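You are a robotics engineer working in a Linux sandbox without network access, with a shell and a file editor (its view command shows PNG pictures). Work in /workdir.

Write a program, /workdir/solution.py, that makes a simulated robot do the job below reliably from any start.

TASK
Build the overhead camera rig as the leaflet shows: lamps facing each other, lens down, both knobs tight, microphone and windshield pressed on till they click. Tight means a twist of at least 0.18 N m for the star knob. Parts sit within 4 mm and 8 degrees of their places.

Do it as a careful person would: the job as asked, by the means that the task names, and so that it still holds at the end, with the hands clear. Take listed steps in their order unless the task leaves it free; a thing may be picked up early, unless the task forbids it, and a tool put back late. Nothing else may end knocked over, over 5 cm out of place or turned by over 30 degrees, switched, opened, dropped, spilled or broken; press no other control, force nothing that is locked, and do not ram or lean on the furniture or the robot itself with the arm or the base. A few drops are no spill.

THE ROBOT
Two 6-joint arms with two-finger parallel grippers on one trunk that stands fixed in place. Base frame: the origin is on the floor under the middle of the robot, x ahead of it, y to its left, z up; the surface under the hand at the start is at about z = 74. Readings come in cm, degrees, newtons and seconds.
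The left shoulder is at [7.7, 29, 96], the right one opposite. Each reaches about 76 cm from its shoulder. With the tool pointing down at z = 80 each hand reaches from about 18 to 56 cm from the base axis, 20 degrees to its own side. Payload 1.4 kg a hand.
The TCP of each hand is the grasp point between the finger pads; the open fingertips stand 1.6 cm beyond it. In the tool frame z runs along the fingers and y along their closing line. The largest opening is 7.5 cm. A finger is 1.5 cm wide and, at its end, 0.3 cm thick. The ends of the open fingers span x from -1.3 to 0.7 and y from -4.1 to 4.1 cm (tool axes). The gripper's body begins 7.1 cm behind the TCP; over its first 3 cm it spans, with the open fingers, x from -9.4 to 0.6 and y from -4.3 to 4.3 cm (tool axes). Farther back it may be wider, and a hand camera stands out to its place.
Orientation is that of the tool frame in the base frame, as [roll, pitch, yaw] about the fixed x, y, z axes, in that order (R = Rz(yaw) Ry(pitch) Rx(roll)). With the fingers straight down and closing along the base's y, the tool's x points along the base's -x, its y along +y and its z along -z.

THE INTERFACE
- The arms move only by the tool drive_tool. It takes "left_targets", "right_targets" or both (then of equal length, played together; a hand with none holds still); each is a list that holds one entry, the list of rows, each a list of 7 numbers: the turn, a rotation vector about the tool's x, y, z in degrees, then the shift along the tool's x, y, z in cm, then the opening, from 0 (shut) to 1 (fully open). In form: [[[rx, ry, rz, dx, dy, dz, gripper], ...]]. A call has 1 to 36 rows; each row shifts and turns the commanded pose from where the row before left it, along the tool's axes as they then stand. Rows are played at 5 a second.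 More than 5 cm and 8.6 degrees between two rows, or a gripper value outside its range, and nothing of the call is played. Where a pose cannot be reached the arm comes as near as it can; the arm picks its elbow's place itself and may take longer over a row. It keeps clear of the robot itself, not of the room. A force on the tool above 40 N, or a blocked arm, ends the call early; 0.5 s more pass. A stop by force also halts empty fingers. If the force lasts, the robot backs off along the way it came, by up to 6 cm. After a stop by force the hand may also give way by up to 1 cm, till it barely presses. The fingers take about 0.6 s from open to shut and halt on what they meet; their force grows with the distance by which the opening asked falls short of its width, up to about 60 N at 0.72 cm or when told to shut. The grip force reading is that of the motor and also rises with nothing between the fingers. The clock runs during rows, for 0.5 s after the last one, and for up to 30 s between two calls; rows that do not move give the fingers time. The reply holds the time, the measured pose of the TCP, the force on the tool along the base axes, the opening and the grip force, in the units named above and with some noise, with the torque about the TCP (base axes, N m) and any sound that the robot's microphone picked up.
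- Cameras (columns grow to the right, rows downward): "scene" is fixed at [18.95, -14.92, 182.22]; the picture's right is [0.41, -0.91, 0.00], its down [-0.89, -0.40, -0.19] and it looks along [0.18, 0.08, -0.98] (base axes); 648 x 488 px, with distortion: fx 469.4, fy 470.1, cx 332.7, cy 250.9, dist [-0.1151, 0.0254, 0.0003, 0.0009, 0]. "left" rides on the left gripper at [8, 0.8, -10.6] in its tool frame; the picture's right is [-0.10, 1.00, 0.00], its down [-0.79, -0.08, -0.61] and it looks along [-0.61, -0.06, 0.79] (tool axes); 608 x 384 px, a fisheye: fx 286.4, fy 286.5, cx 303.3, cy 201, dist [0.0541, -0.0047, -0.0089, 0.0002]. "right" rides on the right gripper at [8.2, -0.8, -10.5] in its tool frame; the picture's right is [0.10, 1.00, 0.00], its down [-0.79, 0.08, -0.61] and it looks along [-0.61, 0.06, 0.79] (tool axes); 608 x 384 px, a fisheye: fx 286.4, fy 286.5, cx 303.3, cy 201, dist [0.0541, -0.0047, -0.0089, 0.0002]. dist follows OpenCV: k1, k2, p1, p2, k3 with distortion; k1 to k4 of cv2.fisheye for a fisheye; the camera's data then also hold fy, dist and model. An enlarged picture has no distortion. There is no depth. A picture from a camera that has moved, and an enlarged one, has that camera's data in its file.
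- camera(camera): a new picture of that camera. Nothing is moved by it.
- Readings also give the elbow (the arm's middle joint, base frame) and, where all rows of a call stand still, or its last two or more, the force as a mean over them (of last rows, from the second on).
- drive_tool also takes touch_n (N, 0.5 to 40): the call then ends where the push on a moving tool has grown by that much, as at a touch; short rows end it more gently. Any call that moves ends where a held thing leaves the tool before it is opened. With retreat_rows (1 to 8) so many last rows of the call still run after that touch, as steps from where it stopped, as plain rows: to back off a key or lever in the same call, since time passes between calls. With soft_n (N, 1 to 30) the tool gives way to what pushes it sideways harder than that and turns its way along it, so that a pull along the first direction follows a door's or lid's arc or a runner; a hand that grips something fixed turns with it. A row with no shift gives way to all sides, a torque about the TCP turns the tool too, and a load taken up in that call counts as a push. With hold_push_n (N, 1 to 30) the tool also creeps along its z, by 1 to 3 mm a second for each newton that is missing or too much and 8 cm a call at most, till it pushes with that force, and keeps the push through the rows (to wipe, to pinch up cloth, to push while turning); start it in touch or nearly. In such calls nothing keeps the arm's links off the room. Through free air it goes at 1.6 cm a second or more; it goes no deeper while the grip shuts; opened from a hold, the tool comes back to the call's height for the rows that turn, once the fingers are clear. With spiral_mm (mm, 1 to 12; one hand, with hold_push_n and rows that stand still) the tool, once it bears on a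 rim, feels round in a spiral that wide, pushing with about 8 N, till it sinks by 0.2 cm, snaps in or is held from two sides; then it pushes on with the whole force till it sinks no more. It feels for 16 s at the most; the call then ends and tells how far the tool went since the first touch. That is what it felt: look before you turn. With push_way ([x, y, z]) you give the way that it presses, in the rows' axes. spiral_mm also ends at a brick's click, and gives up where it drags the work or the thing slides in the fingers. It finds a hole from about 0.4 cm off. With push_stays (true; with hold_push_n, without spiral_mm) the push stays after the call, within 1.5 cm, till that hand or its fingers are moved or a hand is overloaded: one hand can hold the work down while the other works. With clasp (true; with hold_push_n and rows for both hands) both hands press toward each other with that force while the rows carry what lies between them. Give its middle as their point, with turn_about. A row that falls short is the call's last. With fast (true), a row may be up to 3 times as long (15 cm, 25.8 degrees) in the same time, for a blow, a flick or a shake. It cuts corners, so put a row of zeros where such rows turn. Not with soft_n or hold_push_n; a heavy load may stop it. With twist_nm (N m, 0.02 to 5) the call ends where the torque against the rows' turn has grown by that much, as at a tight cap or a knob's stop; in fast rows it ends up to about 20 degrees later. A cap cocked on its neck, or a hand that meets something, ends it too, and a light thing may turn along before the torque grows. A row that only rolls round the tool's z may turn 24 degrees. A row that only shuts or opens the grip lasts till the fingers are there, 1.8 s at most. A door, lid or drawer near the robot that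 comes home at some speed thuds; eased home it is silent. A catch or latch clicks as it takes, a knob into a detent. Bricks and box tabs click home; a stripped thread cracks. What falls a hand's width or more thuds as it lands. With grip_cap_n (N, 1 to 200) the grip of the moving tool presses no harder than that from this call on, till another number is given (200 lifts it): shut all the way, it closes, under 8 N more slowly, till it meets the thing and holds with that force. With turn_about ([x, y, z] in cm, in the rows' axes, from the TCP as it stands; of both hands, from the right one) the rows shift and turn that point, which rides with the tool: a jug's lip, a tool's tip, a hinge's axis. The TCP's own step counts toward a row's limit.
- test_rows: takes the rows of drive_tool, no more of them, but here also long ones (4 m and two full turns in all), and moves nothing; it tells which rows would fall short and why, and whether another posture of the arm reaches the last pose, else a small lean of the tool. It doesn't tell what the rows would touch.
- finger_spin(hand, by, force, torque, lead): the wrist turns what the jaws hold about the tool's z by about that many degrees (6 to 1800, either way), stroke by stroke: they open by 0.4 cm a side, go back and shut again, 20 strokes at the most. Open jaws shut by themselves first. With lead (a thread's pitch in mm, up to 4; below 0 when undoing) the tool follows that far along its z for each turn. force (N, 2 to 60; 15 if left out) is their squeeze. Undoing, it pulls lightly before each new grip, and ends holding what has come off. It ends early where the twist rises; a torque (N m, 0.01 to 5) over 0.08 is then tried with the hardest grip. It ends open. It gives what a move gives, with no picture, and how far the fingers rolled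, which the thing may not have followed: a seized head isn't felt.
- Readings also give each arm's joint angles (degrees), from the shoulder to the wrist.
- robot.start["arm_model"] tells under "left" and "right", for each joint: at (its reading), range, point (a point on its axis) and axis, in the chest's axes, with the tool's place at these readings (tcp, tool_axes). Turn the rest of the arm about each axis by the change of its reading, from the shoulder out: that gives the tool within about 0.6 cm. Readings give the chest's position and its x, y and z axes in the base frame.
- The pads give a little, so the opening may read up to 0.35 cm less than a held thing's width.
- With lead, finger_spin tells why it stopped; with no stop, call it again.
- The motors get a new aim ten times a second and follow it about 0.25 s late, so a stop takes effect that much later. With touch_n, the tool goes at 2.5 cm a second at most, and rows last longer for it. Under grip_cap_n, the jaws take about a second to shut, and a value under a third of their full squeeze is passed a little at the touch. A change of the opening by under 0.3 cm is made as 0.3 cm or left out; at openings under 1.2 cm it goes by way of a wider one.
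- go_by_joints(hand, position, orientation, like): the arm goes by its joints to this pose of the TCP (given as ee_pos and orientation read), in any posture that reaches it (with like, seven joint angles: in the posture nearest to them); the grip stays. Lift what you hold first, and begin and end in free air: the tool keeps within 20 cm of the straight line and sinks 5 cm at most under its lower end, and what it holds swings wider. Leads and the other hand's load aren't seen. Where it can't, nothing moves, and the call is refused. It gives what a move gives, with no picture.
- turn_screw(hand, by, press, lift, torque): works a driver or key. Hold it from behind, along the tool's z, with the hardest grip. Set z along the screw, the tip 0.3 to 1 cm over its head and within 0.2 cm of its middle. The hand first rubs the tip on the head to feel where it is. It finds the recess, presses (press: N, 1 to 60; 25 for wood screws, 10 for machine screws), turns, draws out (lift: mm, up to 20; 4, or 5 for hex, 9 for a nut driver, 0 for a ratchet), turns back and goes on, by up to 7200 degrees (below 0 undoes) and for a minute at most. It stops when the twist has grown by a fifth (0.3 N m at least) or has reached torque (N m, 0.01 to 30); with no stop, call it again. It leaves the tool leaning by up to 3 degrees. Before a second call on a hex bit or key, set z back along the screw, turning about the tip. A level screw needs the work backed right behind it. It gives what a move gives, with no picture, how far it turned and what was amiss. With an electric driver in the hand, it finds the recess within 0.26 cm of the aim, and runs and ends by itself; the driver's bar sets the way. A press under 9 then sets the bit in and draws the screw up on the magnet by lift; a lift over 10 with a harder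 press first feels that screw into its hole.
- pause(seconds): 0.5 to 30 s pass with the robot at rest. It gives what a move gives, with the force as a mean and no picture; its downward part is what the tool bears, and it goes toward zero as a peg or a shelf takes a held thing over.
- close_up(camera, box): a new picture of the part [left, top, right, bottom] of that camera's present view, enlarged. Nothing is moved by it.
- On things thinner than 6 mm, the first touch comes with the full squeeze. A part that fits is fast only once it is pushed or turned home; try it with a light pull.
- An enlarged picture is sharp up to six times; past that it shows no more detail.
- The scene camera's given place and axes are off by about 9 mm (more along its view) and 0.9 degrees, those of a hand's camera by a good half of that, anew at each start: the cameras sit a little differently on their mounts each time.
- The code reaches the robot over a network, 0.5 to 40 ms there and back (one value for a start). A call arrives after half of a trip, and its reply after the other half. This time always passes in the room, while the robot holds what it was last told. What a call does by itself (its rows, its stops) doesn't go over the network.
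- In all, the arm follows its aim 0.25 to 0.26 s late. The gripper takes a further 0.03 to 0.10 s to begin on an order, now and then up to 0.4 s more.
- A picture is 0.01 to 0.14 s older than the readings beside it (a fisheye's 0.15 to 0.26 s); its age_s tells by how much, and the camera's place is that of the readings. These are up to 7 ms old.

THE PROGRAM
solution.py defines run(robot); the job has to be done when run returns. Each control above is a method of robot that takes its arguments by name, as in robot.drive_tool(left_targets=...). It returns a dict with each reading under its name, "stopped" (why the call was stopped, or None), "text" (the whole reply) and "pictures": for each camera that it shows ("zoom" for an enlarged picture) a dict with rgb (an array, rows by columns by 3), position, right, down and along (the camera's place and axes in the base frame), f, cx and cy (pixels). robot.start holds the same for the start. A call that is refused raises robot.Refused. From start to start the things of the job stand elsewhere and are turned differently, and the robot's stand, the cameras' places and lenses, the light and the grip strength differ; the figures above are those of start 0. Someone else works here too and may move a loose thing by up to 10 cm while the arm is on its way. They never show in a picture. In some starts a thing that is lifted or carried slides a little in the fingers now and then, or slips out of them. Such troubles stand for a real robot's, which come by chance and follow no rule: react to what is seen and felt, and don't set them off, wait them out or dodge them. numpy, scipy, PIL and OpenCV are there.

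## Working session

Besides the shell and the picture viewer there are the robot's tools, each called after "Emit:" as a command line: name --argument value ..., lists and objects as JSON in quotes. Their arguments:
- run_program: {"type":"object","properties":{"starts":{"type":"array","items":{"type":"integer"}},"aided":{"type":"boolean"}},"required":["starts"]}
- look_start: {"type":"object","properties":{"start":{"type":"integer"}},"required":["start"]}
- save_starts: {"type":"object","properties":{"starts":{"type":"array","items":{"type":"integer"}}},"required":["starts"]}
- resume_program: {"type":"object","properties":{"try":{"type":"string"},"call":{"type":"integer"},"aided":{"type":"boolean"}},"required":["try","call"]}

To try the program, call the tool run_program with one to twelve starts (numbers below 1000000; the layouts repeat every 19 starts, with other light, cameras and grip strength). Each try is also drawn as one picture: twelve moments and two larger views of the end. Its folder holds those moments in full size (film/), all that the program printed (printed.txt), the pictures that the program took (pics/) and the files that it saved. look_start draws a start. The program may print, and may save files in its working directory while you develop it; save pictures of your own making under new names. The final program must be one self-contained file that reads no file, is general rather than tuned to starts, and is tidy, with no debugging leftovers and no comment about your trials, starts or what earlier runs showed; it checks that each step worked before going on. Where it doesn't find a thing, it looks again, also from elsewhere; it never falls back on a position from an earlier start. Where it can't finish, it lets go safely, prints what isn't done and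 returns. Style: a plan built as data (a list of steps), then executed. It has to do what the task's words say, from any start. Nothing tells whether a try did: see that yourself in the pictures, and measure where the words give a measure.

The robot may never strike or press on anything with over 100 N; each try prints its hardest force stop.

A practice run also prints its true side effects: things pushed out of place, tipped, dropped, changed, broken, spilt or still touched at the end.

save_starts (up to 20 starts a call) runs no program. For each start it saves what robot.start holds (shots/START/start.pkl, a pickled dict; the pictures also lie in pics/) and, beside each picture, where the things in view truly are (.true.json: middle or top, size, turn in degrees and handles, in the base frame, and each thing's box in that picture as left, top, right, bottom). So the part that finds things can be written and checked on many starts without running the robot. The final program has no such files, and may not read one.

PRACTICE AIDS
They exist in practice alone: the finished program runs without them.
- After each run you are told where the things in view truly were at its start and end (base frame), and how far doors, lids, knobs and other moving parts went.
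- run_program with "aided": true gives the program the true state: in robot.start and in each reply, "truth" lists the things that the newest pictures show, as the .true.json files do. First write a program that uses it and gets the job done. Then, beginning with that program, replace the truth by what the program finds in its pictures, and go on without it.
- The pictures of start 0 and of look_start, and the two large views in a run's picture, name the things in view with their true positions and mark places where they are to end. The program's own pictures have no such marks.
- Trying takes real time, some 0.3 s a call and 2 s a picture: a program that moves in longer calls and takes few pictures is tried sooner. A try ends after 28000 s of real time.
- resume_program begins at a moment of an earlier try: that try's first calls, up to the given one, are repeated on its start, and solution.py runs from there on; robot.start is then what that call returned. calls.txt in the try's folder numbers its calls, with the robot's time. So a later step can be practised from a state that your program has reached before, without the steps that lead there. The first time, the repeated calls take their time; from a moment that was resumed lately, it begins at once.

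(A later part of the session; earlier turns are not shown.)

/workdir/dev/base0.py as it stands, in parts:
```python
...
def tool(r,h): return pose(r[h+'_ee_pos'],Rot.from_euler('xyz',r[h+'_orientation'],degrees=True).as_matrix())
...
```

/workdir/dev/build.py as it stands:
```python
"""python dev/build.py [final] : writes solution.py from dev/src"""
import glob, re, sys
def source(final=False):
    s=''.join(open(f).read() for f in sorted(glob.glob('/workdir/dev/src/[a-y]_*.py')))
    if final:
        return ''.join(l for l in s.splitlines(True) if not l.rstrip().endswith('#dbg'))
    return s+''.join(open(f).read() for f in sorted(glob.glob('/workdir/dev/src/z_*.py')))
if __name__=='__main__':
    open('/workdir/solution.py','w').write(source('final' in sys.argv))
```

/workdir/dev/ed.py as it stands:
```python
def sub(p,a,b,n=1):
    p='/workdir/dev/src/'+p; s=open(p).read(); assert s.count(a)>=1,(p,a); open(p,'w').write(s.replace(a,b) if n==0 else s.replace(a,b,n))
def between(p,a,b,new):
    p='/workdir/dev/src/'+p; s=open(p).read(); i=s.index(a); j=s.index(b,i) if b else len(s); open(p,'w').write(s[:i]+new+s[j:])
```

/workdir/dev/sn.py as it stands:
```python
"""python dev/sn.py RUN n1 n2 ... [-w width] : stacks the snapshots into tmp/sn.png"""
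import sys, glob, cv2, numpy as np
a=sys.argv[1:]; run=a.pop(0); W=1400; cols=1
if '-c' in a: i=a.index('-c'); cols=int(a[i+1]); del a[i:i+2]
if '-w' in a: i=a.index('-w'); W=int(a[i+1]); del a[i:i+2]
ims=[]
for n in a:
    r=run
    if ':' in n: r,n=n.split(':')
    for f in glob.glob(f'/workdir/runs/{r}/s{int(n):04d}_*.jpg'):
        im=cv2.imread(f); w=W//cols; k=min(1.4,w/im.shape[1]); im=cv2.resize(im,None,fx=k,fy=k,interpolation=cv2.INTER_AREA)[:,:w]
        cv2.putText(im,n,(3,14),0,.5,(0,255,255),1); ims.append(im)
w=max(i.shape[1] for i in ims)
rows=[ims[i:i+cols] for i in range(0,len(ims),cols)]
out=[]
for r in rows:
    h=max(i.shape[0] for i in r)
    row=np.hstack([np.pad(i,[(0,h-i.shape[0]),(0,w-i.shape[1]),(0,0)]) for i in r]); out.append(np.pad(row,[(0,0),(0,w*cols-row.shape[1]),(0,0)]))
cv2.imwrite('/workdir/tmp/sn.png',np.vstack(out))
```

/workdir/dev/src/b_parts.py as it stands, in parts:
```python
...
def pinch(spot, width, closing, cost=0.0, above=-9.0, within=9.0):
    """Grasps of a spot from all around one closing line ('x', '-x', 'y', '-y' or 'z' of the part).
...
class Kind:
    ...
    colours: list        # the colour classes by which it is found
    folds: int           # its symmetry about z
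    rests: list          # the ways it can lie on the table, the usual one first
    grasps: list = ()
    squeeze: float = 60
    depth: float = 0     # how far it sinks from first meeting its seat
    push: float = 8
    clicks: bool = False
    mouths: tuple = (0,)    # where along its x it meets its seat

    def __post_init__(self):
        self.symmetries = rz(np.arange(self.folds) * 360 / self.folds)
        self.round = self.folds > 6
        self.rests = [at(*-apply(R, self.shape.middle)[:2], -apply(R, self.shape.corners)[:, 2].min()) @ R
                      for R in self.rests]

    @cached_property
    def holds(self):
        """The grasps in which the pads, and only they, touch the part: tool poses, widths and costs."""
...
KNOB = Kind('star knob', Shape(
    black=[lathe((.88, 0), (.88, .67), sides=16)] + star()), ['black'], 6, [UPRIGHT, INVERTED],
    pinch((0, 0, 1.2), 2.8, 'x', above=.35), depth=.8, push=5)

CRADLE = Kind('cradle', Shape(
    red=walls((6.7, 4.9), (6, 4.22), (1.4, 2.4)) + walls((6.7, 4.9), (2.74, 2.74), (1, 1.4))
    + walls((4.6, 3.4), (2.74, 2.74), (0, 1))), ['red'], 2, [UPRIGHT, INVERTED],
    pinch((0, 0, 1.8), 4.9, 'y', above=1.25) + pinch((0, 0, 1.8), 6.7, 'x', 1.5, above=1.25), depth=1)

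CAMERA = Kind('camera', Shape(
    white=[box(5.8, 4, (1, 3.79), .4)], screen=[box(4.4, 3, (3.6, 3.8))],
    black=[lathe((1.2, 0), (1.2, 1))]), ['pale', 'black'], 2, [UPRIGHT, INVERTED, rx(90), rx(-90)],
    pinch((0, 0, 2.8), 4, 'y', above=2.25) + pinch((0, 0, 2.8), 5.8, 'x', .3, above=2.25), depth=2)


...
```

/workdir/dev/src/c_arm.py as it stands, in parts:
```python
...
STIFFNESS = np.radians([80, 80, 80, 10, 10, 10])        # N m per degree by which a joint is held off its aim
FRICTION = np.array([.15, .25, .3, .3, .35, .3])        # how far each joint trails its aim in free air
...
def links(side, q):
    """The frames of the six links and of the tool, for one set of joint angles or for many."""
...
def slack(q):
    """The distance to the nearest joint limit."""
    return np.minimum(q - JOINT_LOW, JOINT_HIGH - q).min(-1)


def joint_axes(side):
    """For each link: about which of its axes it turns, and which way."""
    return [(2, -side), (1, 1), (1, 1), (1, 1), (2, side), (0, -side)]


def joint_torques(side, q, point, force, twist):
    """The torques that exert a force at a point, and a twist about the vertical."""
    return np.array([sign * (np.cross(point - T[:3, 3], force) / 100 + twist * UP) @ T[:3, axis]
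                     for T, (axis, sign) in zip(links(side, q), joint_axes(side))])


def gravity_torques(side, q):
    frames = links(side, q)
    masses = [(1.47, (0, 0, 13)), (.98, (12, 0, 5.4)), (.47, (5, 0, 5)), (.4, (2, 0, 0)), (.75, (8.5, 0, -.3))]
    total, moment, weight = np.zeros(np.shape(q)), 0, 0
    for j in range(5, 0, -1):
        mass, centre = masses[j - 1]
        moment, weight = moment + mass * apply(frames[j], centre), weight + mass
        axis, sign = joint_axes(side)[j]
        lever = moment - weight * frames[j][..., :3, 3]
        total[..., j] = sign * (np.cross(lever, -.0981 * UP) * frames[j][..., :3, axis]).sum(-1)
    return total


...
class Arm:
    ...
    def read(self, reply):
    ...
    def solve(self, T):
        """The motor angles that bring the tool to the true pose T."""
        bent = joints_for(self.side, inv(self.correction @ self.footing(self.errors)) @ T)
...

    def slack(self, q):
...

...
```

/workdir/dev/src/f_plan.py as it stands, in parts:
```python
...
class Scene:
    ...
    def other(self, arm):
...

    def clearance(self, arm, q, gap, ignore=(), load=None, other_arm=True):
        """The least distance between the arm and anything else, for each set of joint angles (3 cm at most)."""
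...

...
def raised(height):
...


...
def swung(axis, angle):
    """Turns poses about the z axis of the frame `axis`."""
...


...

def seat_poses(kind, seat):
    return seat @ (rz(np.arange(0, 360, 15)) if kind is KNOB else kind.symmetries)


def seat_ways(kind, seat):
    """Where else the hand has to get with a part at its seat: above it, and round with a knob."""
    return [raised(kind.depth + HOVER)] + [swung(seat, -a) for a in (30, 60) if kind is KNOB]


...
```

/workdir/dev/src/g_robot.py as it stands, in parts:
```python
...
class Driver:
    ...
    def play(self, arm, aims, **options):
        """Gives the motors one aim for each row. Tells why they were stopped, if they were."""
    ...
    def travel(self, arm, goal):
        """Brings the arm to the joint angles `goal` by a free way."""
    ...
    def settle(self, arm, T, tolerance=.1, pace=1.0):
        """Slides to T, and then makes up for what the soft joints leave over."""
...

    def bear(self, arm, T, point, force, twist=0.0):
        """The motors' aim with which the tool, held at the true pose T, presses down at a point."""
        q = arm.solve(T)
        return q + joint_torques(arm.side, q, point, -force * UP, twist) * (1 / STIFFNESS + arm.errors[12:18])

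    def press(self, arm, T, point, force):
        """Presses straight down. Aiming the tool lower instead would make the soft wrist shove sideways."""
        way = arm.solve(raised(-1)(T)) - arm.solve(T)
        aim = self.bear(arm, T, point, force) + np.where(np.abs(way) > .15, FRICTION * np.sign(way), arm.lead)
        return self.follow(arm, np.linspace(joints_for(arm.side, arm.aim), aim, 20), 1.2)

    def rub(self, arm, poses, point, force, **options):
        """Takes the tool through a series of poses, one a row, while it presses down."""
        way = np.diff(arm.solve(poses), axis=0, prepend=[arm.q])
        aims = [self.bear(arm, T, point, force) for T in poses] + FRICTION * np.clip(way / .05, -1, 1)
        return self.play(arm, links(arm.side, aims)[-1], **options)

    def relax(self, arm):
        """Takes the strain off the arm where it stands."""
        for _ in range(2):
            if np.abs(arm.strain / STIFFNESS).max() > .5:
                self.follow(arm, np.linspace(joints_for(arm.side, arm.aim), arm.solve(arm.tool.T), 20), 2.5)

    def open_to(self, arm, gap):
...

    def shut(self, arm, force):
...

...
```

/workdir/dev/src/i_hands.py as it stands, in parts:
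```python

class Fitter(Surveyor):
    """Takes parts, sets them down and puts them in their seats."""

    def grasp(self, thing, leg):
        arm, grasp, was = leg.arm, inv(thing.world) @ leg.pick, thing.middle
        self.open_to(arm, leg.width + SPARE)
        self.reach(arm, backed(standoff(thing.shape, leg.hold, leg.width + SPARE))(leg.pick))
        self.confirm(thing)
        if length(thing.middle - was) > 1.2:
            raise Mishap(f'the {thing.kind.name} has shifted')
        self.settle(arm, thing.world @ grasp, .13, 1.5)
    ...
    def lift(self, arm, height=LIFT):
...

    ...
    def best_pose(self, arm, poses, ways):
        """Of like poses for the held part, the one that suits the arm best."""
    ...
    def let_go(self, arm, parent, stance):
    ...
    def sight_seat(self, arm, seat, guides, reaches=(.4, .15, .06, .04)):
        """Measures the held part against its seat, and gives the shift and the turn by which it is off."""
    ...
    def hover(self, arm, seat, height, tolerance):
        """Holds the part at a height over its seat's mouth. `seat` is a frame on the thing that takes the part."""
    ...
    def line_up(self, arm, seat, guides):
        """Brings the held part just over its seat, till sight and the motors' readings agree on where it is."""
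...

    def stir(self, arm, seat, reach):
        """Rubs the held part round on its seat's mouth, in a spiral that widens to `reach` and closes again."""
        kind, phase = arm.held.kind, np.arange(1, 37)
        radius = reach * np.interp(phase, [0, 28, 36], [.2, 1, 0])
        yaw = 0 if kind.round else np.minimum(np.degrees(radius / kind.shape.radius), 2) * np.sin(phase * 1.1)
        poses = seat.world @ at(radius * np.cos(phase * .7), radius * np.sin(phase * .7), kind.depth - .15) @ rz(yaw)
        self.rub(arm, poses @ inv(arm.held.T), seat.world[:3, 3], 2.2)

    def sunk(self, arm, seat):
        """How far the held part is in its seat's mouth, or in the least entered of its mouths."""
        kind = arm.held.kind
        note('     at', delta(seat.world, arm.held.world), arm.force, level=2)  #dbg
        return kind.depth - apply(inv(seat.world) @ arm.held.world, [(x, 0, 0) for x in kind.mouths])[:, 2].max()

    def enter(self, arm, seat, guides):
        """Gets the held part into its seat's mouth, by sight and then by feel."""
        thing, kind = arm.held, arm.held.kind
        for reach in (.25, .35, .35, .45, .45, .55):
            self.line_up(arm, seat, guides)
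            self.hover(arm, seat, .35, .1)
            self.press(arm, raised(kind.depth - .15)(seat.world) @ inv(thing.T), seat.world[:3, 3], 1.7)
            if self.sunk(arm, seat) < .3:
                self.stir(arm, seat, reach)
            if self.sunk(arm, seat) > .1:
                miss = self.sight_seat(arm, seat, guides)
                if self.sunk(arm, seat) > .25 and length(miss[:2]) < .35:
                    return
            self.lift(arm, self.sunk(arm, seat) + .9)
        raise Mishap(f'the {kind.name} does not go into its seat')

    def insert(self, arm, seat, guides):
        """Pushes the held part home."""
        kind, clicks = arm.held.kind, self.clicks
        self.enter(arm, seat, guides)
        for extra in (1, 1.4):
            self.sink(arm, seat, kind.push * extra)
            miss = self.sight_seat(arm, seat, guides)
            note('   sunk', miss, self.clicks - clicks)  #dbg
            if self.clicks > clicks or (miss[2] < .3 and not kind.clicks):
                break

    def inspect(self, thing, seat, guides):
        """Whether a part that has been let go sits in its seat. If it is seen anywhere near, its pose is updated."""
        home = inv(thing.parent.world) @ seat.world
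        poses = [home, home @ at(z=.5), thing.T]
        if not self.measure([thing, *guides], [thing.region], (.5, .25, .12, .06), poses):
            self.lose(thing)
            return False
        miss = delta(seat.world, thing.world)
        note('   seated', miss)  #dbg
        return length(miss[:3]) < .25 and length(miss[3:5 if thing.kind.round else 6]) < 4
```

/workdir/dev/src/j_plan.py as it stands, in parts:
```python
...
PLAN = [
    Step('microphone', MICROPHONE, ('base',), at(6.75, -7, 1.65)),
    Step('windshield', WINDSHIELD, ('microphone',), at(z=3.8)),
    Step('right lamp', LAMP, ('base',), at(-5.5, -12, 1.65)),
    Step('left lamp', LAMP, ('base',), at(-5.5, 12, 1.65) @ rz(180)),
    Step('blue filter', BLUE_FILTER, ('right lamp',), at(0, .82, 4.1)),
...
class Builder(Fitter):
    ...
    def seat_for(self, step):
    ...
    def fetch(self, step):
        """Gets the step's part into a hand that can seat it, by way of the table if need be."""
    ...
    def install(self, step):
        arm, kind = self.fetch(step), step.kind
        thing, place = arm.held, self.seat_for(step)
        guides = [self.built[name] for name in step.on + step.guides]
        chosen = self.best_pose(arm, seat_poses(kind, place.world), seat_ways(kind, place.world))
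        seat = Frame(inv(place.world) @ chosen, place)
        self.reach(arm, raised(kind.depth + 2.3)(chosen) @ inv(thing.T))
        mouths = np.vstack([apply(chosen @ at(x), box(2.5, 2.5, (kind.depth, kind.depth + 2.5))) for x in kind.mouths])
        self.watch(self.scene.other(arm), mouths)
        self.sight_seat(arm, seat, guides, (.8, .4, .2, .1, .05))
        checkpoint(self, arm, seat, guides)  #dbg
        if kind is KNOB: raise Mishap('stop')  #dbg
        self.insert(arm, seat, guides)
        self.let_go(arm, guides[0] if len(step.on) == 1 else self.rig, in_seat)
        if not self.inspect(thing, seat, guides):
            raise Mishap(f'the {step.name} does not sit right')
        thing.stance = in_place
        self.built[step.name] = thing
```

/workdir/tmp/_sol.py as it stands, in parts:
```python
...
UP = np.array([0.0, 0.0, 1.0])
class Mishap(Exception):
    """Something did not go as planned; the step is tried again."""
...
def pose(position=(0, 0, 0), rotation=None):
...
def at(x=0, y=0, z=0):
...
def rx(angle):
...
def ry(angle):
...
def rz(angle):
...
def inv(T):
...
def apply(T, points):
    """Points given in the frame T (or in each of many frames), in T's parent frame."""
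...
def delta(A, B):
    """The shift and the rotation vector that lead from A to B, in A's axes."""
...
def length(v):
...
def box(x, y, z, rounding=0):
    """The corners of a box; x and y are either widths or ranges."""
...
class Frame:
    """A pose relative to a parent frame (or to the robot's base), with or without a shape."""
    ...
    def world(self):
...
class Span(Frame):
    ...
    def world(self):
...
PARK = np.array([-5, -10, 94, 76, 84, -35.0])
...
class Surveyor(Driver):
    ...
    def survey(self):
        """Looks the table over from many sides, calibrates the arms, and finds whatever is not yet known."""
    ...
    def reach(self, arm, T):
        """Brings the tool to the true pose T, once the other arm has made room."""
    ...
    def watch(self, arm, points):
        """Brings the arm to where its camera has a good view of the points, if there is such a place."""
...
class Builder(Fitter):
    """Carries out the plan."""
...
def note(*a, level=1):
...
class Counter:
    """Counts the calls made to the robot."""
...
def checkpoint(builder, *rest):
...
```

Emit:
resume_program --try "021_start43" --call 765

```text
start 43: the program ran to its end; ended at 1168 s after 231 calls; force stops 0; side effects: rig cradle is still touched; picture: runs/023_start43/film.png
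truly, at the start (base frame, cm): square post middle [45.6, 36.6, 83.0], turned -72.0 degrees; video lamp middle [35.3, 37.8, 78.0], turned 88.0 degrees; orange filter middle [49.1, -26.3, 77.5], turned -119.0 degrees; square post middle [47.6, 30.4, 83.0], turned -72.0 degrees; video lamp middle [47.6, -34.4, 78.0], turned -146.0 degrees; blue filter middle [52.3, -20.6, 77.5], turned -119.0 degrees; cross bar middle [25.9, -7.6, 74.5], turned -86.0 degrees; camera cradle middle [27.4, -34.0, 75.2], turned 123.0 degrees; little camera middle [32.3, 27.7, 75.9], turned -84.0 degrees; star knob middle [32.7, 51.6, 75.0], turned -44.0 degrees; star knob middle [54.8, -7.2, 75.0], turned 73.0 degrees; microphone middle [60.7, -1.6, 75.1], turned -88.0 degrees; windshield middle [54.3, -13.2, 75.5], turned -10.0 degrees; filter block middle [50.8, -23.5, 75.1], turned -119.0 degrees; post block middle [46.6, 33.5, 75.4], turned -72.0 degrees; rig base middle [41.5, 4.0, 76.7], turned -90.0 degrees
truly, at the end (base frame, cm): square post middle [43.3, 17.0, 84.0], turned -90.0 degrees; video lamp middle [35.9, 16.0, 79.6], turned 0.0 degrees; orange filter middle [35.9, 15.2, 82.6], turned -180.0 degrees; square post middle [43.3, -9.0, 84.0], turned 179.0 degrees; video lamp middle [35.9, -8.0, 79.6], turned -180.0 degrees; blue filter middle [35.9, -7.2, 82.6], turned 180.0 degrees; cross bar middle [43.4, 3.9, 91.1], turned -90.0 degrees; camera cradle middle [43.4, 3.8, 92.0], turned 90.0 degrees; little camera middle [32.3, 27.7, 75.9], turned -84.0 degrees; star knob middle [32.7, 51.6, 75.0], turned -44.0 degrees; star knob middle [43.3, -9.0, 92.6], turned 66.0 degrees; microphone middle [60.7, -1.6, 75.1], turned -88.0 degrees; windshield middle [54.3, -13.2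, 75.5], turned -10.0 degrees; rig base middle [41.5, 4.0, 76.7], turned -90.0 degrees; post block middle [46.2, 33.5, 75.4], turned -71.0 degrees; leaflet middle [74.0, -5.4, 87.3], turned -91.0 degrees
```

```bash
cd /workdir && grep -E "MISHAP|landed|stirred|spiral|  seen|>>|leg|line up|shut|checkpoint|^\[[0-9]+ [0-9]+s\] (cradle|mic|wind|star)" runs/023_start43/log.txt | cut -c1-330
```

```text
[771 832s]    leg right 7.37 width 4.9 lean 9.98 10.0 hold [0.07 0.   2.96] via [24. -2. 74.]
[775 835s] MISHAP the cradle is no longer where it was
[812 874s] cradle [ 22.32 -26.89] 0.46
[812 874s] microphone [49.82 58.27] 0.24
[815 880s]    leg right 8.01 width 4.9 lean 34.93 35.0 hold [0.23 0.   2.99] via [ 50. -42.  74.]
[823 890s]    shut 4.82 for 4.9
[834 905s]    leg right 3.48 width 4.9 lean 30.02 30.0 hold [-0.2   0.    2.94] via None
[841 915s]    shut 4.82 for 4.9
[853 928s]    line up 0.9 [0.04 0.02 1.76 0.09 0.23 0.02] [ 0.07  0.06 -0.01 -0.11 -0.02  0.16]
[853 928s]    checkpoint
[858 934s] landed 0 [-0.05  0.02  1.03  0.   -0.14  0.03]
[859 942s]   stirred [-0.14 -0.01  1.01  0.18 -0.   -0.16]
[863 947s] landed 1 [-0.03 -0.06  1.03 -0.42 -0.13  0.28]
[864 964s]    >> the right tool went since the first touch: [0.05, 0.06, -0.13]
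[864 964s]   spiral [ 0.03  0.05  0.56 -4.75 -2.53  0.18] [-7.5 -6.1  7.9]
[868 964s]   seen [ 0.08 -0.14  0.73 -5.39 -2.59  0.09]
[875 974s] landed 2 [ 0.01  0.12  0.88 -0.18 -0.22  0.02]
[876 982s]   stirred [0.03 0.11 0.4  0.11 0.31 0.16]
[880 982s]   seen [-0.03  0.12  0.25  2.03  1.23  0.23]
[888 988s]    line up 0.9 [-0.18 -0.02  1.85 -0.03  0.27 -0.45] [-0.03 -0.01 -0.01 -0.11  0.16 -0.21]
[891 992s] landed 3 [-0.02  0.08  0.12  0.69  0.51 -0.07]
[895 992s]   seen [-0.02  0.05  0.1   0.32  0.68 -0.1 ]
[900 1000s] landed 4 [-0.08  0.05  1.08 -0.23  0.15 -0.1 ]
[901 1008s]   stirred [-0.12  0.1   1.06  0.29 -0.02 -0.19]
[908 1016s] landed 5 [ 0.02  0.17  1.04  0.35 -0.38 -0.06]
[909 1034s]    >> the right tool went since the first touch: [0.01, 0.1, 0.08]
[909 1034s]   spiral [ 0.2   0.21  0.98 -1.3  -1.73 -0.58] [-1.8 -2.5 10.5]
[916 1042s] landed 6 [ 0.03 -0.07  1.06 -0.4  -0.06 -0.11]
[917 1050s]   stirred [ 0.06 -0.03  1.07 -0.02  0.08 -0.05]
[925 1055s]    line up 0.9 [ 0.05 -0.    1.89  0.   -0.1  -0.01] [ 0.06  0.26  0.02 -0.35  0.1   0.27]
[932 1059s]    line up 0.6 [ 0.11  0.02  1.64  0.01 -0.4   0.06] [ 0.02  0.02  0.03 -0.08  0.03  0.09]
[935 1063s] landed 7 [ 0.06  0.07  1.05  0.02 -0.13  0.35]
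[936 1080s]    >> the right tool went since the first touch: [0.09, 0.06, -0.13]
[936 1080s]   spiral [-0.04  0.09  0.53 -5.   -2.92  0.46] [-3.5 -2.3  9.1]
[940 1080s]   seen [-0.18 -0.08  0.66 -5.93 -2.    0.19]
[947 1090s] landed 8 [ 0.08  0.05  1.19  0.12 -0.56  0.13]
[948 1098s]   stirred [ 0.08  0.23  1.18 -0.03 -0.52 -0.14]
[955 1106s] landed 9 [-0.17  0.32  1.2   0.49 -0.06  0.24]
[956 1124s]    >> the right tool went since the first touch: [0.02, 0.07, 0.02]
[956 1124s]   spiral [-0.01  0.44  1.05 -1.18 -1.99 -0.42] [ 4.5  0.6 11.1]
[963 1132s] landed 10 [-0.07  0.05  0.63  0.35  0.19  0.02]
[967 1132s]   seen [-0.03  0.06  0.49  1.76  1.41  0.09]
[974 1137s]    line up 0.9 [-0.12 -0.02  1.88  0.34  0.14 -0.19] [ 0.07  0.17 -0.   -0.27  0.21 -0.1 ]
[980 1140s]    line up 0.6 [ 0.01  0.03  1.7  -0.27  0.04  0.19] [-0.18 -0.16  0.02 -0.11 -0.06 -0.33]
[985 1142s]    line up 0.6 [-0.03 -0.02  1.8  -0.12 -0.21 -0.28] [-0.05  0.01  0.02  0.    0.01 -0.  ]
[989 1148s] landed 11 [ 0.02  0.02  1.05  0.23 -0.16 -0.42]
[990 1165s]    >> the right tool went since the first touch: [0.1, 0.06, -0.21]
[990 1165s]   spiral [ 0.08  0.05  0.51 -0.47 -5.87 -0.29] [-1.7 -1.3 10.4]
[994 1165s]   seen [ 0.22 -0.06  0.76 -0.57 -6.54 -0.37]
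```

```bash
cd /workdir && cat dev/ed.py && python - <<'E'
exec(open('dev/ed.py').read())
sub('g_robot.py','''    def bear(self, arm, T, point, force, twist=0.0):
        """The motors' aim with which the tool, held at the true pose T, presses down at a point."""
        q = arm.solve(T)
        return q + joint_torques(arm.side, q, point, -force * UP, twist) * (1 / STIFFNESS + arm.errors[12:18])
''','''    def bear(self, arm, T, point, force):
        """The motors' aim with which the tool, held at the true pose T, exerts a force at a point."""
        q = arm.solve(T)
        return q + joint_torques(arm.side, q, point, force) * (1 / STIFFNESS + arm.errors[12:18])
''')
sub('g_robot.py','aim = self.bear(arm, T, point, force) + np.where','aim = self.bear(arm, T, point, -force * UP) + np.where')
between('g_robot.py','    def rub(','    def relax(','''    def rub(self, arm, poses, point, forces, **options):
        """Takes the tool through a series of poses, one a row, while it exerts a force or a series of them."""
        way = np.diff(arm.solve(poses), axis=0, prepend=[arm.q])
        aims = [self.bear(arm, T, point, force) for T, force in zip(poses, np.broadcast_to(forces, (len(poses), 3)))]
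        aims = links(arm.side, aims + FRICTION * np.clip(way / .05, -1, 1))[-1]
        return self.play(arm, [*aims, aims[-1], aims[-1]], **options)

''')
between('c_arm.py','def joint_torques(','def gravity_torques','''def joint_torques(side, q, point, force):
    """The torques that exert a force at a point."""
    return np.array([sign * np.cross(point - T[:3, 3], force) @ T[:3, axis] / 100
                     for T, (axis, sign) in zip(links(side, q), joint_axes(side))])


''')
sub('b_parts.py',"""    mouths: tuple = (0,)    # where along its x it meets its seat
""","""    mouths: tuple = (0,)    # where along its x it meets its seat
    corner: tuple = ()      # for a close fit with no lead-in: a corner of the face that enters first
""")
sub('b_parts.py',"pinch((0, 0, 1.2), 2.8, 'x', above=.35), depth=.8, push=5)","pinch((0, 0, 1.2), 3.2, 'y', above=.35), depth=.85, push=5)")
sub('b_parts.py',"1.5, above=1.25), depth=1)","1.5, above=1.25),\n    depth=1, push=5, corner=(2.3, 1.7, 0))")
sub('b_parts.py',".3, above=2.25), depth=2)",".3, above=2.25),\n    depth=1, push=5, corner=(2.9, 2, 1))")
between('i_hands.py','    def stir(','    def sunk(','''    def land(self, arm, seat, attempt):
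        """Sets the held part lightly on its seat's mouth, a little farther off the middle with each attempt."""
        spot = Frame(rz(137.5 * attempt) @ at(.04 * attempt ** .5) @ rz(-137.5 * attempt), seat)
        self.hover(arm, spot, .35, .1)
        self.press(arm, raised(arm.held.kind.depth - .2)(spot.world) @ inv(arm.held.T), seat.world[:3, 3], 1.7)

    def tip_in(self, arm, seat, attempt):
        """Dips a corner of the held part into its seat, pushes it into the seat's corner and rights the part there."""
        thing, kind = arm.held, arm.held.kind
        x, y = way = np.array([(1, 1), (-1, -1), (1, -1), (-1, 1)][attempt % 4])
        corner = np.multiply(kind.corner, [x, y, 1])
        # Per stage: tilt, distance from the walls, height over the rim, push along each wall and push down.
        stages = [(6, .3, .35, 0, 0), (6, .3, -.45, 0, 1.2), (6, 0, -.45, 2.2, 1.2), (3, 0, -.45, 2.2, 1.7),
                  (0, 0, -.45, 2, 2), (0, 0, -.6, 0, 2)]
        tilt, back, height, side, down = np.vstack([np.linspace(a, b, 5) for a, b in zip(stages, stages[1:])]).T
        poses = at(-x * back, -y * back, kind.depth + height) @ pose(corner) @ rx(-y * tilt) @ ry(x * tilt) @ pose(-corner)
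        poses = seat.world @ poses @ inv(thing.T)
        self.settle(arm, poses[0], .15)
        self.rub(arm, poses, seat.world[:3, 3], np.c_[np.outer(side, way), -down] @ seat.world[:3, :3].T)

''')
between('i_hands.py','    def enter(','    def insert(','''    def enter(self, arm, seat, guides):
        """Gets the held part into its seat's mouth, by sight and then by feel."""
        kind = arm.held.kind
        for attempt in range(24):
            if attempt % 4 == 0:
                self.line_up(arm, seat, guides)
            (self.tip_in if kind.corner else self.land)(arm, seat, attempt)
            if self.sunk(arm, seat) > .15:
                miss = self.sight_seat(arm, seat, guides)
                if self.sunk(arm, seat) > .2 and length(miss[:2]) < .35 and length(miss[3:5]) < 3:
                    return
            self.lift(arm, self.sunk(arm, seat) + .7)
        raise Mishap(f'the {kind.name} does not go into its seat')

    def swing_range(self, arm, seat):
        """Between which angles about the seat's axis the open hand can swing, from where it is."""
        angles = np.arange(-180, 181, 5)
        q = arm.solve(swung(seat.world, angles)(arm.tool.T))
        free = (arm.slack(q) > 2) & (self.scene.clearance(arm, q, KNOB_GAP, [arm.held]) > np.minimum(.05, -1 + abs(angles) / 10))
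        return angles[~free & (angles < 0)].max(initial=-185) + 5, angles[~free & (angles > 0)].min(initial=185) - 5

    def screw(self, arm, seat):
        """Turns the held knob down its stud, stroke by stroke, till it bears a twist of TIGHT."""
        thing = arm.held
        low, high = self.swing_range(arm, seat)
        low, stroke = min(low + 15, 0), 60 * min((high - low - 15) // 60, 3)
        note('   swing', low, high, stroke)  #dbg
        if stroke < 60:
            raise Mishap('there is no room to turn the knob')
        low = max(low, -stroke)
        hold = rz(delta(seat.world, thing.world)[5]) @ inv(thing.T)
        angle, turned = 0, 0

        def swing(to, force, **options):
            angles = np.linspace(angle, to, int(abs(to - angle) / 7) + 2)[1:]
            poses = seat.world @ at(z=max(THREAD - turned / 360 * LEAD, 0)) @ rz(angles) @ hold
            return self.rub(arm, poses, seat.world[:3, 3], -force * UP, **options)

        while turned < 1.6 * 360 * THREAD / LEAD:
            stopped = swing(low, 3, twist_nm=.3)
            was, angle = angle, low + delta(seat.world @ rz(low) @ hold @ inv(hold), arm.tool.T @ inv(hold))[5]
            turned += was - angle
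            note('     stroke', turned, stopped, delta(seat.world, arm.tool.T @ inv(hold)), arm.torque, arm.gap, level=2)  #dbg
            for _ in range(2 if stopped else 0):
                self.shut(arm, 60)
                swing(angle - 9, 1)
                angle -= 9
                note('     nudge', delta(seat.world, arm.tool.T @ inv(hold)), arm.torque, arm.strain, arm.gap, level=2)  #dbg
                if arm.torque[2] > TIGHT:
                    return
            self.relax(arm)
            self.open_to(arm, KNOB_GAP)
            back = angle + 60 * ((low + stroke + 3 - angle) // 60)
            swing(back, 0)
            angle = back
            self.shut(arm, 20)
            if arm.gap < 2.3:
                raise Mishap('the knob has come off')
        raise Mishap('the knob does not get tight')

''')
sub('i_hands.py','''

class Fitter(''','''

THREAD, LEAD = .58, .1      # how far a knob goes down its stud in all, and with each turn
TIGHT = .32                 # N m as read: the twist that is asked for, and a margin for the wrist's friction
KNOB_GAP = 4.3


class Fitter(''')
sub('f_plan.py','''def seat_poses(kind, seat):
    return seat @ (rz(np.arange(0, 360, 15)) if kind is KNOB else kind.symmetries)
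''','''def seat_poses(kind, seat):
    return seat @ (rz(np.arange(0, 360, 15)) if kind is KNOB else kind.symmetries)
''')
sub('f_plan.py',"for a in (30, 60) if kind is KNOB]","for a in (45, 90) if kind is KNOB]")
sub('j_plan.py',"""        if kind is KNOB: raise Mishap('stop')  #dbg
        self.insert(arm, seat, guides)
""","""        if kind is KNOB:
            self.enter(arm, seat, guides)
            self.screw(arm, seat)
        else:
            self.insert(arm, seat, guides)
""")
E
cat > dev/trial.py <<'E'
def trial(b, first, arm, seat, guides):
    def tries(arm, seat, guides, n, both):
        thing, kind = arm.held, arm.held.kind
        where = lambda: delta(seat.world, thing.world)
        for k in range(n):
            if k % 4 == 0 and k: b.line_up(arm, seat, guides)
            method = b.land if both and k % 2 else b.tip_in
            method(arm, seat, k // (1 + both))
            note('landed', method.__name__, k, where())
            if where()[2] < .8:
                note('  seen', b.sight_seat(arm, seat, guides))
            b.lift(arm, b.sunk(arm, seat) + .9)
            if where()[2] < 1.3: b.lift(arm, .7)
    tries(arm, seat, guides, 12, 0)
    b.insert(arm, seat, guides)
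    thing = arm.held
    b.let_go(arm, guides[0], in_seat)
    note(b.inspect(thing, seat, guides))
    thing.stance = in_place
    b.built['cradle'] = thing
    for step in (PLAN[12], PLAN[10]):
        for _ in range(3):
            try:
                arm, kind = b.fetch(step), step.kind
                break
            except Mishap as e:
                note('MISHAP', e)
        thing, place = arm.held, b.seat_for(step)
        guides = [b.built[name] for name in step.on + step.guides]
        chosen = b.best_pose(arm, seat_poses(kind, place.world), seat_ways(kind, place.world))
        seat = Frame(inv(place.world) @ chosen, place)
        b.reach(arm, raised(kind.depth + 2.8)(chosen) @ inv(thing.T))
        mouths = np.vstack([apply(chosen @ at(x), box(2.5, 2.5, (kind.depth, kind.depth + 2.5))) for x in kind.mouths])
        b.watch(b.scene.other(arm), mouths)
        b.sight_seat(arm, seat, guides, (.8, .4, .2, .1, .05))
        b.line_up(arm, seat, guides)
        checkpoint(b, arm, seat, guides)
        if kind is CAMERA:
            tries(arm, seat, guides, 12, 1)
            b.insert(arm, seat, guides)
        else:
            b.enter(arm, seat, guides)
            b.travel(b.scene.other(arm), PARK)
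            b.screw(arm, seat)
        b.let_go(arm, guides[0], in_seat)
        note(b.inspect(thing, seat, guides))
        thing.stance = in_place
        b.built[step.name] = thing
E
echo /workdir/runs/023_start43/cp_853.pkl > dev/resume.txt; python dev/build.py; export OMP_NUM_THREADS=1; python -c "
exec(open('/workdir/dev/lib.py').read())
print(len(KNOB.holds[0]), len(CRADLE.holds[0]), len(CAMERA.holds[0]))"
```

```text
def sub(p,a,b,n=1):
    p='/workdir/dev/src/'+p; s=open(p).read(); assert s.count(a)>=1,(p,a); open(p,'w').write(s.replace(a,b) if n==0 else s.replace(a,b,n))
def between(p,a,b,new):
    p='/workdir/dev/src/'+p; s=open(p).read(); i=s.index(a); j=s.index(b,i) if b else len(s); open(p,'w').write(s[:i]+new+s[j:])
72 144 144
```

```bash
cd /workdir && python - <<'E'
exec(open('dev/ed.py').read())
sub('i_hands.py',"miss[3:5 if thing.kind.round else 6]","miss[3:5 if thing.kind.folds > 4 else 6]")
sub('i_hands.py',"delta(seat.world @ rz(low) @ hold @ inv(hold), arm.tool.T @ inv(hold))[5]","delta(seat.world @ rz(low), arm.tool.T @ inv(hold))[5]")
E
python dev/build.py; cat dev/resume.txt; python -m py_compile solution.py && echo ok
```

```text
/workdir/runs/023_start43/cp_853.pkl
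ok
```

Emit:
resume_program --try "023_start43" --call 853

```text
start 43: the program ran to its end; ended at 1543 s after 455 calls; force stops 0; side effects: none; picture: runs/024_start43/film.png
truly, at the start (base frame, cm): square post middle [45.6, 36.6, 83.0], turned -72.0 degrees; video lamp middle [35.3, 37.8, 78.0], turned 88.0 degrees; orange filter middle [49.1, -26.3, 77.5], turned -119.0 degrees; square post middle [47.6, 30.4, 83.0], turned -72.0 degrees; video lamp middle [47.6, -34.4, 78.0], turned -146.0 degrees; blue filter middle [52.3, -20.6, 77.5], turned -119.0 degrees; cross bar middle [25.9, -7.6, 74.5], turned -86.0 degrees; camera cradle middle [27.4, -34.0, 75.2], turned 123.0 degrees; little camera middle [32.3, 27.7, 75.9], turned -84.0 degrees; star knob middle [32.7, 51.6, 75.0], turned -44.0 degrees; star knob middle [54.8, -7.2, 75.0], turned 73.0 degrees; microphone middle [60.7, -1.6, 75.1], turned -88.0 degrees; windshield middle [54.3, -13.2, 75.5], turned -10.0 degrees; filter block middle [50.8, -23.5, 75.1], turned -119.0 degrees; post block middle [46.6, 33.5, 75.4], turned -72.0 degrees; rig base middle [41.5, 4.0, 76.7], turned -90.0 degrees
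truly, at the end (base frame, cm): square post middle [43.3, 17.0, 84.0], turned -91.0 degrees; video lamp middle [35.9, 16.0, 79.6], turned 0.0 degrees; orange filter middle [35.9, 15.2, 82.6], turned -180.0 degrees; square post middle [43.3, -9.0, 84.0], turned 179.0 degrees; video lamp middle [35.9, -8.0, 79.6], turned -180.0 degrees; blue filter middle [35.9, -7.2, 82.6], turned 180.0 degrees; cross bar middle [43.4, 3.9, 91.1], turned -90.0 degrees; camera cradle middle [43.4, 3.9, 91.8], turned 90.0 degrees; little camera middle [43.4, 3.8, 92.9], turned -90.0 degrees; star knob middle [43.3, 17.0, 92.6], turned -141.0 degrees; star knob middle [43.3, -9.0, 92.6], turned 66.0 degrees; microphone middle [60.7, -1.6, 75.1], turned -88.0 degrees; windshield middle [54.3, -13.2, 75.5], turned -10.0 degrees; rig base middle [41.5, 4.0, 76.7], turned -90.0 degrees; post block middle [46.2, 33.5, 75.4], turned -71.0 degrees; filter block middle [50.7, -23.4, 75.1], turned -118.0 degrees
```

```bash
cd /workdir && grep -E "MISHAP|landed|  seen|>>|leg|shut|checkpoint|seated|sunk|swing|stroke|nudge|True|False|     at " runs/024_start43/log.txt | sed 's/stopped in row \([0-9]*\).*measured one/STOP\1/' | awk '!/     at /|| NR>95' | cut -c1-150
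```

```text
[858 939s] landed tip_in 0 [ 0.02 -0.06 -0.01  0.12  0.09  0.08]
[862 939s]   seen [0.06 0.04 0.06 0.13 0.3  0.29]
[869 953s] landed tip_in 1 [ 0.03 -0.13  0.1   0.25  0.14  0.09]
[873 953s]   seen [-0.01 -0.06  0.06  0.35  0.43  0.22]
[879 961s]    >> right hand out of reach, approached as far as the arm can: row 1 (row 1: joint 4 at its end (1 is at the shoulder); short by 0.7 cm a
[881 968s] landed tip_in 2 [0.18 0.14 0.02 0.31 0.17 0.27]
[885 968s]   seen [ 0.05 -0.01  0.06  0.39  0.06  0.16]
[891 981s] landed tip_in 3 [-0.09  0.13  0.09  0.49  0.25  0.11]
[895 981s]   seen [ 0.    0.07  0.1   1.32  0.18 -0.04]
[907 997s] landed tip_in 4 [ 0.05  0.1   0.06  0.25 -0.34  0.16]
[911 997s]   seen [ 0.08  0.05  0.05  0.34 -0.09  0.22]
[918 1011s] landed tip_in 5 [ 0.02 -0.2   0.13  0.18  0.2  -0.04]
[922 1011s]   seen [-0.02 -0.05  0.06  0.04  0.25  0.19]
[929 1021s]    >> right hand out of reach, approached as far as the arm can: row 7 (row 7: joint 4 at its end (1 is at the shoulder); short by 0.9 cm 
[929 1021s] landed tip_in 6 [-0.03 -0.08  1.43  4.74  5.18 -0.08]
[930 1022s]    >> right hand out of reach, approached as far as the arm can: row 1 (row 1: joint 4 at its end (1 is at the shoulder); short by 1.3 cm 
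[937 1036s] landed tip_in 7 [-0.04  0.12 -0.02  0.22  0.43  0.14]
[941 1036s]   seen [0.07 0.04 0.06 0.21 0.35 0.01]
[951 1050s] landed tip_in 8 [ 0.06  0.1   0.09  0.45 -0.02  0.23]
[955 1050s]   seen [0.09 0.05 0.05 0.22 0.12 0.22]
[959 1061s] landed tip_in 9 [-0.02 -0.18  0.13  0.2   0.47 -0.04]
[963 1061s]   seen [-0.01  0.01  0.05  0.24  0.59  0.32]
[969 1069s]    >> right hand out of reach, approached as far as the arm can: row 1 (row 1: joint 4 at its end (1 is at the shoulder); short by 0.8 cm 
[971 1076s] landed tip_in 10 [ 0.04  0.14  0.    0.43  0.37 -0.03]
[975 1076s]   seen [-0.02  0.04  0.06  0.2   0.19 -0.09]
[979 1087s] landed tip_in 11 [-0.08  0.05  0.04  0.28  0.08 -0.14]
[983 1087s]   seen [ 0.01  0.03  0.05  0.42  0.03 -0.29]
[1006 1107s]    sunk [ 0.13 -0.05  0.15  0.12 -0.56 -0.22] 0
[1012 1110s]    seated [ 0.1  -0.03 -0.02 -0.11 -0.03 -0.35]
[1012 1110s] True
[1016 1117s]    leg left 4.38 width 4.0 lean 29.98 30.0 hold [-0.2   0.    3.94] via None
[1024 1128s]    shut 3.94 for 4.0
[1037 1141s]    checkpoint
[1041 1151s] landed tip_in 0 [ 0.07  0.22  0.06  0.07  0.37 -0.19]
[1045 1151s]   seen [-0.05  0.08  0.04 -0.05  0.43  0.01]
[1052 1160s] landed land 1 [-0.19 -0.21  0.01 -0.5   0.5   0.01]
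[1056 1160s]   seen [-0.14 -0.05  0.03 -0.13  0.36  0.4 ]
[1060 1171s] landed tip_in 2 [-0.11 -0.14  0.07 -0.59  0.55  0.3 ]
[1064 1171s]   seen [-0.09 -0.07  0.09 -1.38  0.9  -0.17]
[1067 1176s] landed land 3 [-0.23 -0.14  0.66 -0.23  0.17  0.23]
[1071 1176s]   seen [-0.15 -0.03  0.62 -0.19 -0.08  0.04]
[1080 1188s] landed tip_in 4 [-0.04 -0.16  0.06 -0.43  0.25  0.19]
[1084 1188s]   seen [-0.06 -0.06  0.04 -0.41  0.54  0.2 ]
[1090 1196s] landed land 5 [ 0.06 -0.11  1.06 -0.15 -0.11  0.41]
[1095 1207s] landed tip_in 6 [-0.16  0.15 -0.03  0.2   0.52  0.26]
[1099 1207s]   seen [-0.14 -0.02  0.01  0.44  0.54  0.4 ]
[1106 1216s] landed land 7 [-0.22 -0.03  0.66 -0.1   0.46  0.1 ]
[1114 1216s]   seen [ 0.   -0.04  0.22  0.03 -4.05  0.35]
[1130 1239s] landed tip_in 8 [-0.13 -0.07  0.05  0.17  0.39 -0.13]
[1134 1239s]   seen [-0.14 -0.06  0.04  0.04  0.71  0.4 ]
[1139 1246s] landed land 9 [-0.19 -0.03  1.05  0.16  0.15  0.05]
[1143 1256s] landed tip_in 10 [-0.19 -0.12  0.04 -0.44  0.54  0.29]
[1147 1256s]   seen [-0.1  -0.06  0.08 -0.9   0.72  0.01]
[1153 1264s] landed land 11 [ 0.04 -0.12  0.18 -0.57  0.42  0.19]
[1157 1264s]   seen [-0.08 -0.07  0.19 -0.7   0.43  0.42]
[1186 1284s]    sunk [-0.04  0.06  0.04  0.2   0.74  0.58] 0
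[1192 1287s]    seated [-0.03  0.05  0.05  0.29  0.78  0.3 ]
[1192 1287s] True
[1196 1296s]    leg left 3.9 width 3.2 lean 9.93 10.0 hold [-0.07  0.    2.03] via None
[1202 1303s]    shut 2.69 for 3.2
[1225 1319s]    checkpoint
[1240 1331s]    swing -115 95 180
[1241 1336s]      stroke 115.1 None [   0.18    0.05    0.62    0.19   -0.18 -115.1 ] [-0.05 -0.03  0.04] 2.69
[1246 1353s]      stroke 295.17 None [  -0.15   -0.15    0.63   -0.5    -0.06 -115.17] [-0.04  0.03  0.05] 2.74
[1251 1370s]      stroke 475.14 None [  -0.11   -0.1     0.75   -0.24   -0.19 -115.14] [-0.01  0.01  0.  ] 2.74
[1256 1386s]      stroke 654.68 None [  -0.08   -0.15    0.56   -0.47   -0.08 -114.68] [-0.05 -0.03  0.03] 2.74
[1261 1403s]      stroke 834.76 None [  -0.04   -0.09    0.57   -0.42   -0.19 -114.76] [0.02 0.05 0.05] 2.74
[1266 1420s]      stroke 1015.24 None [  -0.04   -0.08    0.54   -0.12   -0.12 -115.24] [0.01 0.11 0.05] 2.74
[1271 1437s]      stroke 1195.26 None [   0.01   -0.01    0.46   -0.3    -0.11 -115.26] [0.03 0.07 0.01] 2.74
[1276 1454s]      stroke 1374.98 None [   0.04    0.05    0.49   -0.45   -0.11 -114.98] [0.   0.   0.09] 2.74
[1281 1471s]      stroke 1554.84 None [  -0.06    0.05    0.45   -0.13   -0.14 -114.84] [-0.01  0.08  0.09] 2.74
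[1286 1489s]      stroke 1735.28 None [  -0.08   -0.07    0.28   -0.47   -0.08 -115.28] [-0.06 -0.03  0.03] 2.74
[1291 1506s]      stroke 1915.06 None [  -0.1    -0.1     0.22   -0.19   -0.   -115.06] [-0.04  0.03  0.06] 2.74
[1296 1523s]      stroke 2095.34 None [  -0.12   -0.18    0.15   -0.26   -0.17 -115.34] [-0.19  0.09 -0.05] 2.74
[1301 1537s]    >> STOP13
[1301 1537s]      stroke 2176.37 STOP13 [  0.27  -0.04   0.2   -0.16  -0.45 -16.37] [ 0.09 -0.08 -0.14] 2.74
[1303 1540s]      nudge [  0.22  -0.19   0.16  -0.24  -0.31 -22.27] [ 0.19 -0.09  0.35] [ 0.    0.17  0.25  0.02 -0.05 -0.55] 2.7
[1308 1543s]    seated [ -0.32   0.14   0.52   0.19  -0.23 -20.96]
[1308 1543s] False
```

```bash
cd /workdir && tail -8 runs/024_start43/log.txt | cut -c1-220; python dev/sn.py 024_start43 1308 1225 -c 1 -w 1300
```

```text
[1296 1523s]      stroke 2095.34 None [  -0.12   -0.18    0.15   -0.26   -0.17 -115.34] [-0.19  0.09 -0.05] 2.74
[1301 1537s]    >> stopped in row 13 (left hand): the torque grew by the amount asked; the commanded pose is now the measured one
[1301 1537s]      stroke 2176.37 stopped in row 13 (left hand): the torque grew by the amount asked; the commanded pose is now the measured one [  0.27  -0.04   0.2   -0.16  -0.45 -16.37] [ 0.09 -0.08 -0.14] 2.74
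[1303 1540s]      nudge [  0.22  -0.19   0.16  -0.24  -0.31 -22.27] [ 0.19 -0.09  0.35] [ 0.    0.17  0.25  0.02 -0.05 -0.55] 2.7
[1308 1543s]       trials [0.47 0.41 0.79]
[1308 1543s]    measure star knob [0.77 0.66 0.82 0.86] moved [-0.62  0.03  0.34  0.46  0.22  0.14] left [ 0.03 -0.09  0.   -0.07 -0.12 -0.04]
[1308 1543s]    seated [ -0.32   0.14   0.52   0.19  -0.23 -20.96]
[1308 1543s] False
```

View /workdir/tmp/sn.png

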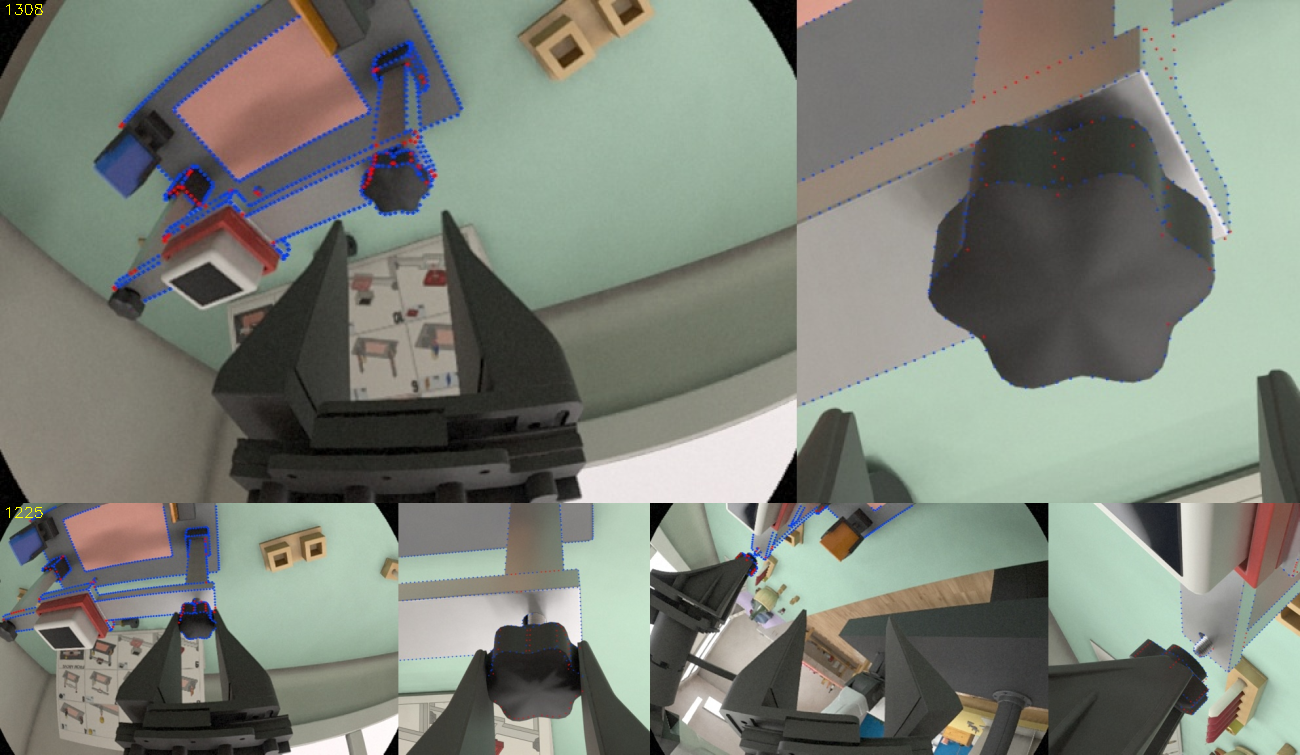

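```bash
cd /workdir && ls dev tmp | tr '\n' ' '; du -sh runs; df -h /workdir | tail -1; ls runs/*/survey_*.pkl | tr '\n' ' '; mv dev/trial.py tmp/trial_old.py; cp dev/src/y_exp.py tmp/y_exp_old.py; cat > dev/src/y_exp.py <<'E'


def run(robot):
    robot = Counter(robot)
    b = Builder(robot)
    b.take_stock = lambda evidence: None
    b.survey()
    del b.take_stock
    checkpoint(b)
E
python dev/build.py
```

```text
dev: all0.py base0.py build.py ed.py exp1.py exp2.py lg lib.py mont.py replay.py resume.txt shapefit.py shapes0.py sn.py src trial.py vis0.py  tmp: _sol.py a.png a.py b.png c5.pkl camsa.pkl camsb.pkl chk.py col.pkl dbg.py fitarm.py fitbase.py fitfing.py fitpart.py ims_bar.pkl ims_camera.pkl ims_cradle.pkl ims_knob.pkl ims_lamp.pkl ims_microphone.pkl ims_windshield.pkl k1.py k2.py k3.py kin0.py leaf.py m0.png m12.png m18.png m6.png o1.txt o2.txt reach.py sn.png t1.py t2.py t3.py t4.py t5.py t6.py t7.py t8.py tri.py truth.py v.py v2.py y_full.py y_run1.py 3.2G	runs
/dev/vda        252G  4.6G   77G   6% /
runs/007_start19/survey_48.pkl runs/007_start21/survey_48.pkl runs/007_start23/survey_49.pkl runs/007_start25/survey_48.pkl runs/007_start26/survey_48.pkl runs/007_start28/survey_48.pkl runs/008_start26/survey_48.pkl runs/008_start28/survey_48.pkl runs/008_start30/survey_48.pkl runs/009_start20/survey_48.pkl runs/009_start22/survey_47.pkl runs/009_start26/survey_48.pkl runs/010_start20/survey_48.pkl runs/010_start20/survey_92.pkl runs/010_start22/survey_47.pkl runs/010_start26/survey_48.pkl runs/011_start39/survey_48.pkl runs/011_start41/survey_46.pkl runs/012_start41/survey_47.pkl runs/014_start22/survey_58.pkl runs/014_start26/survey_59.pkl runs/014_start43/survey_59.pkl runs/023_start43/survey_812.pkl 
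```

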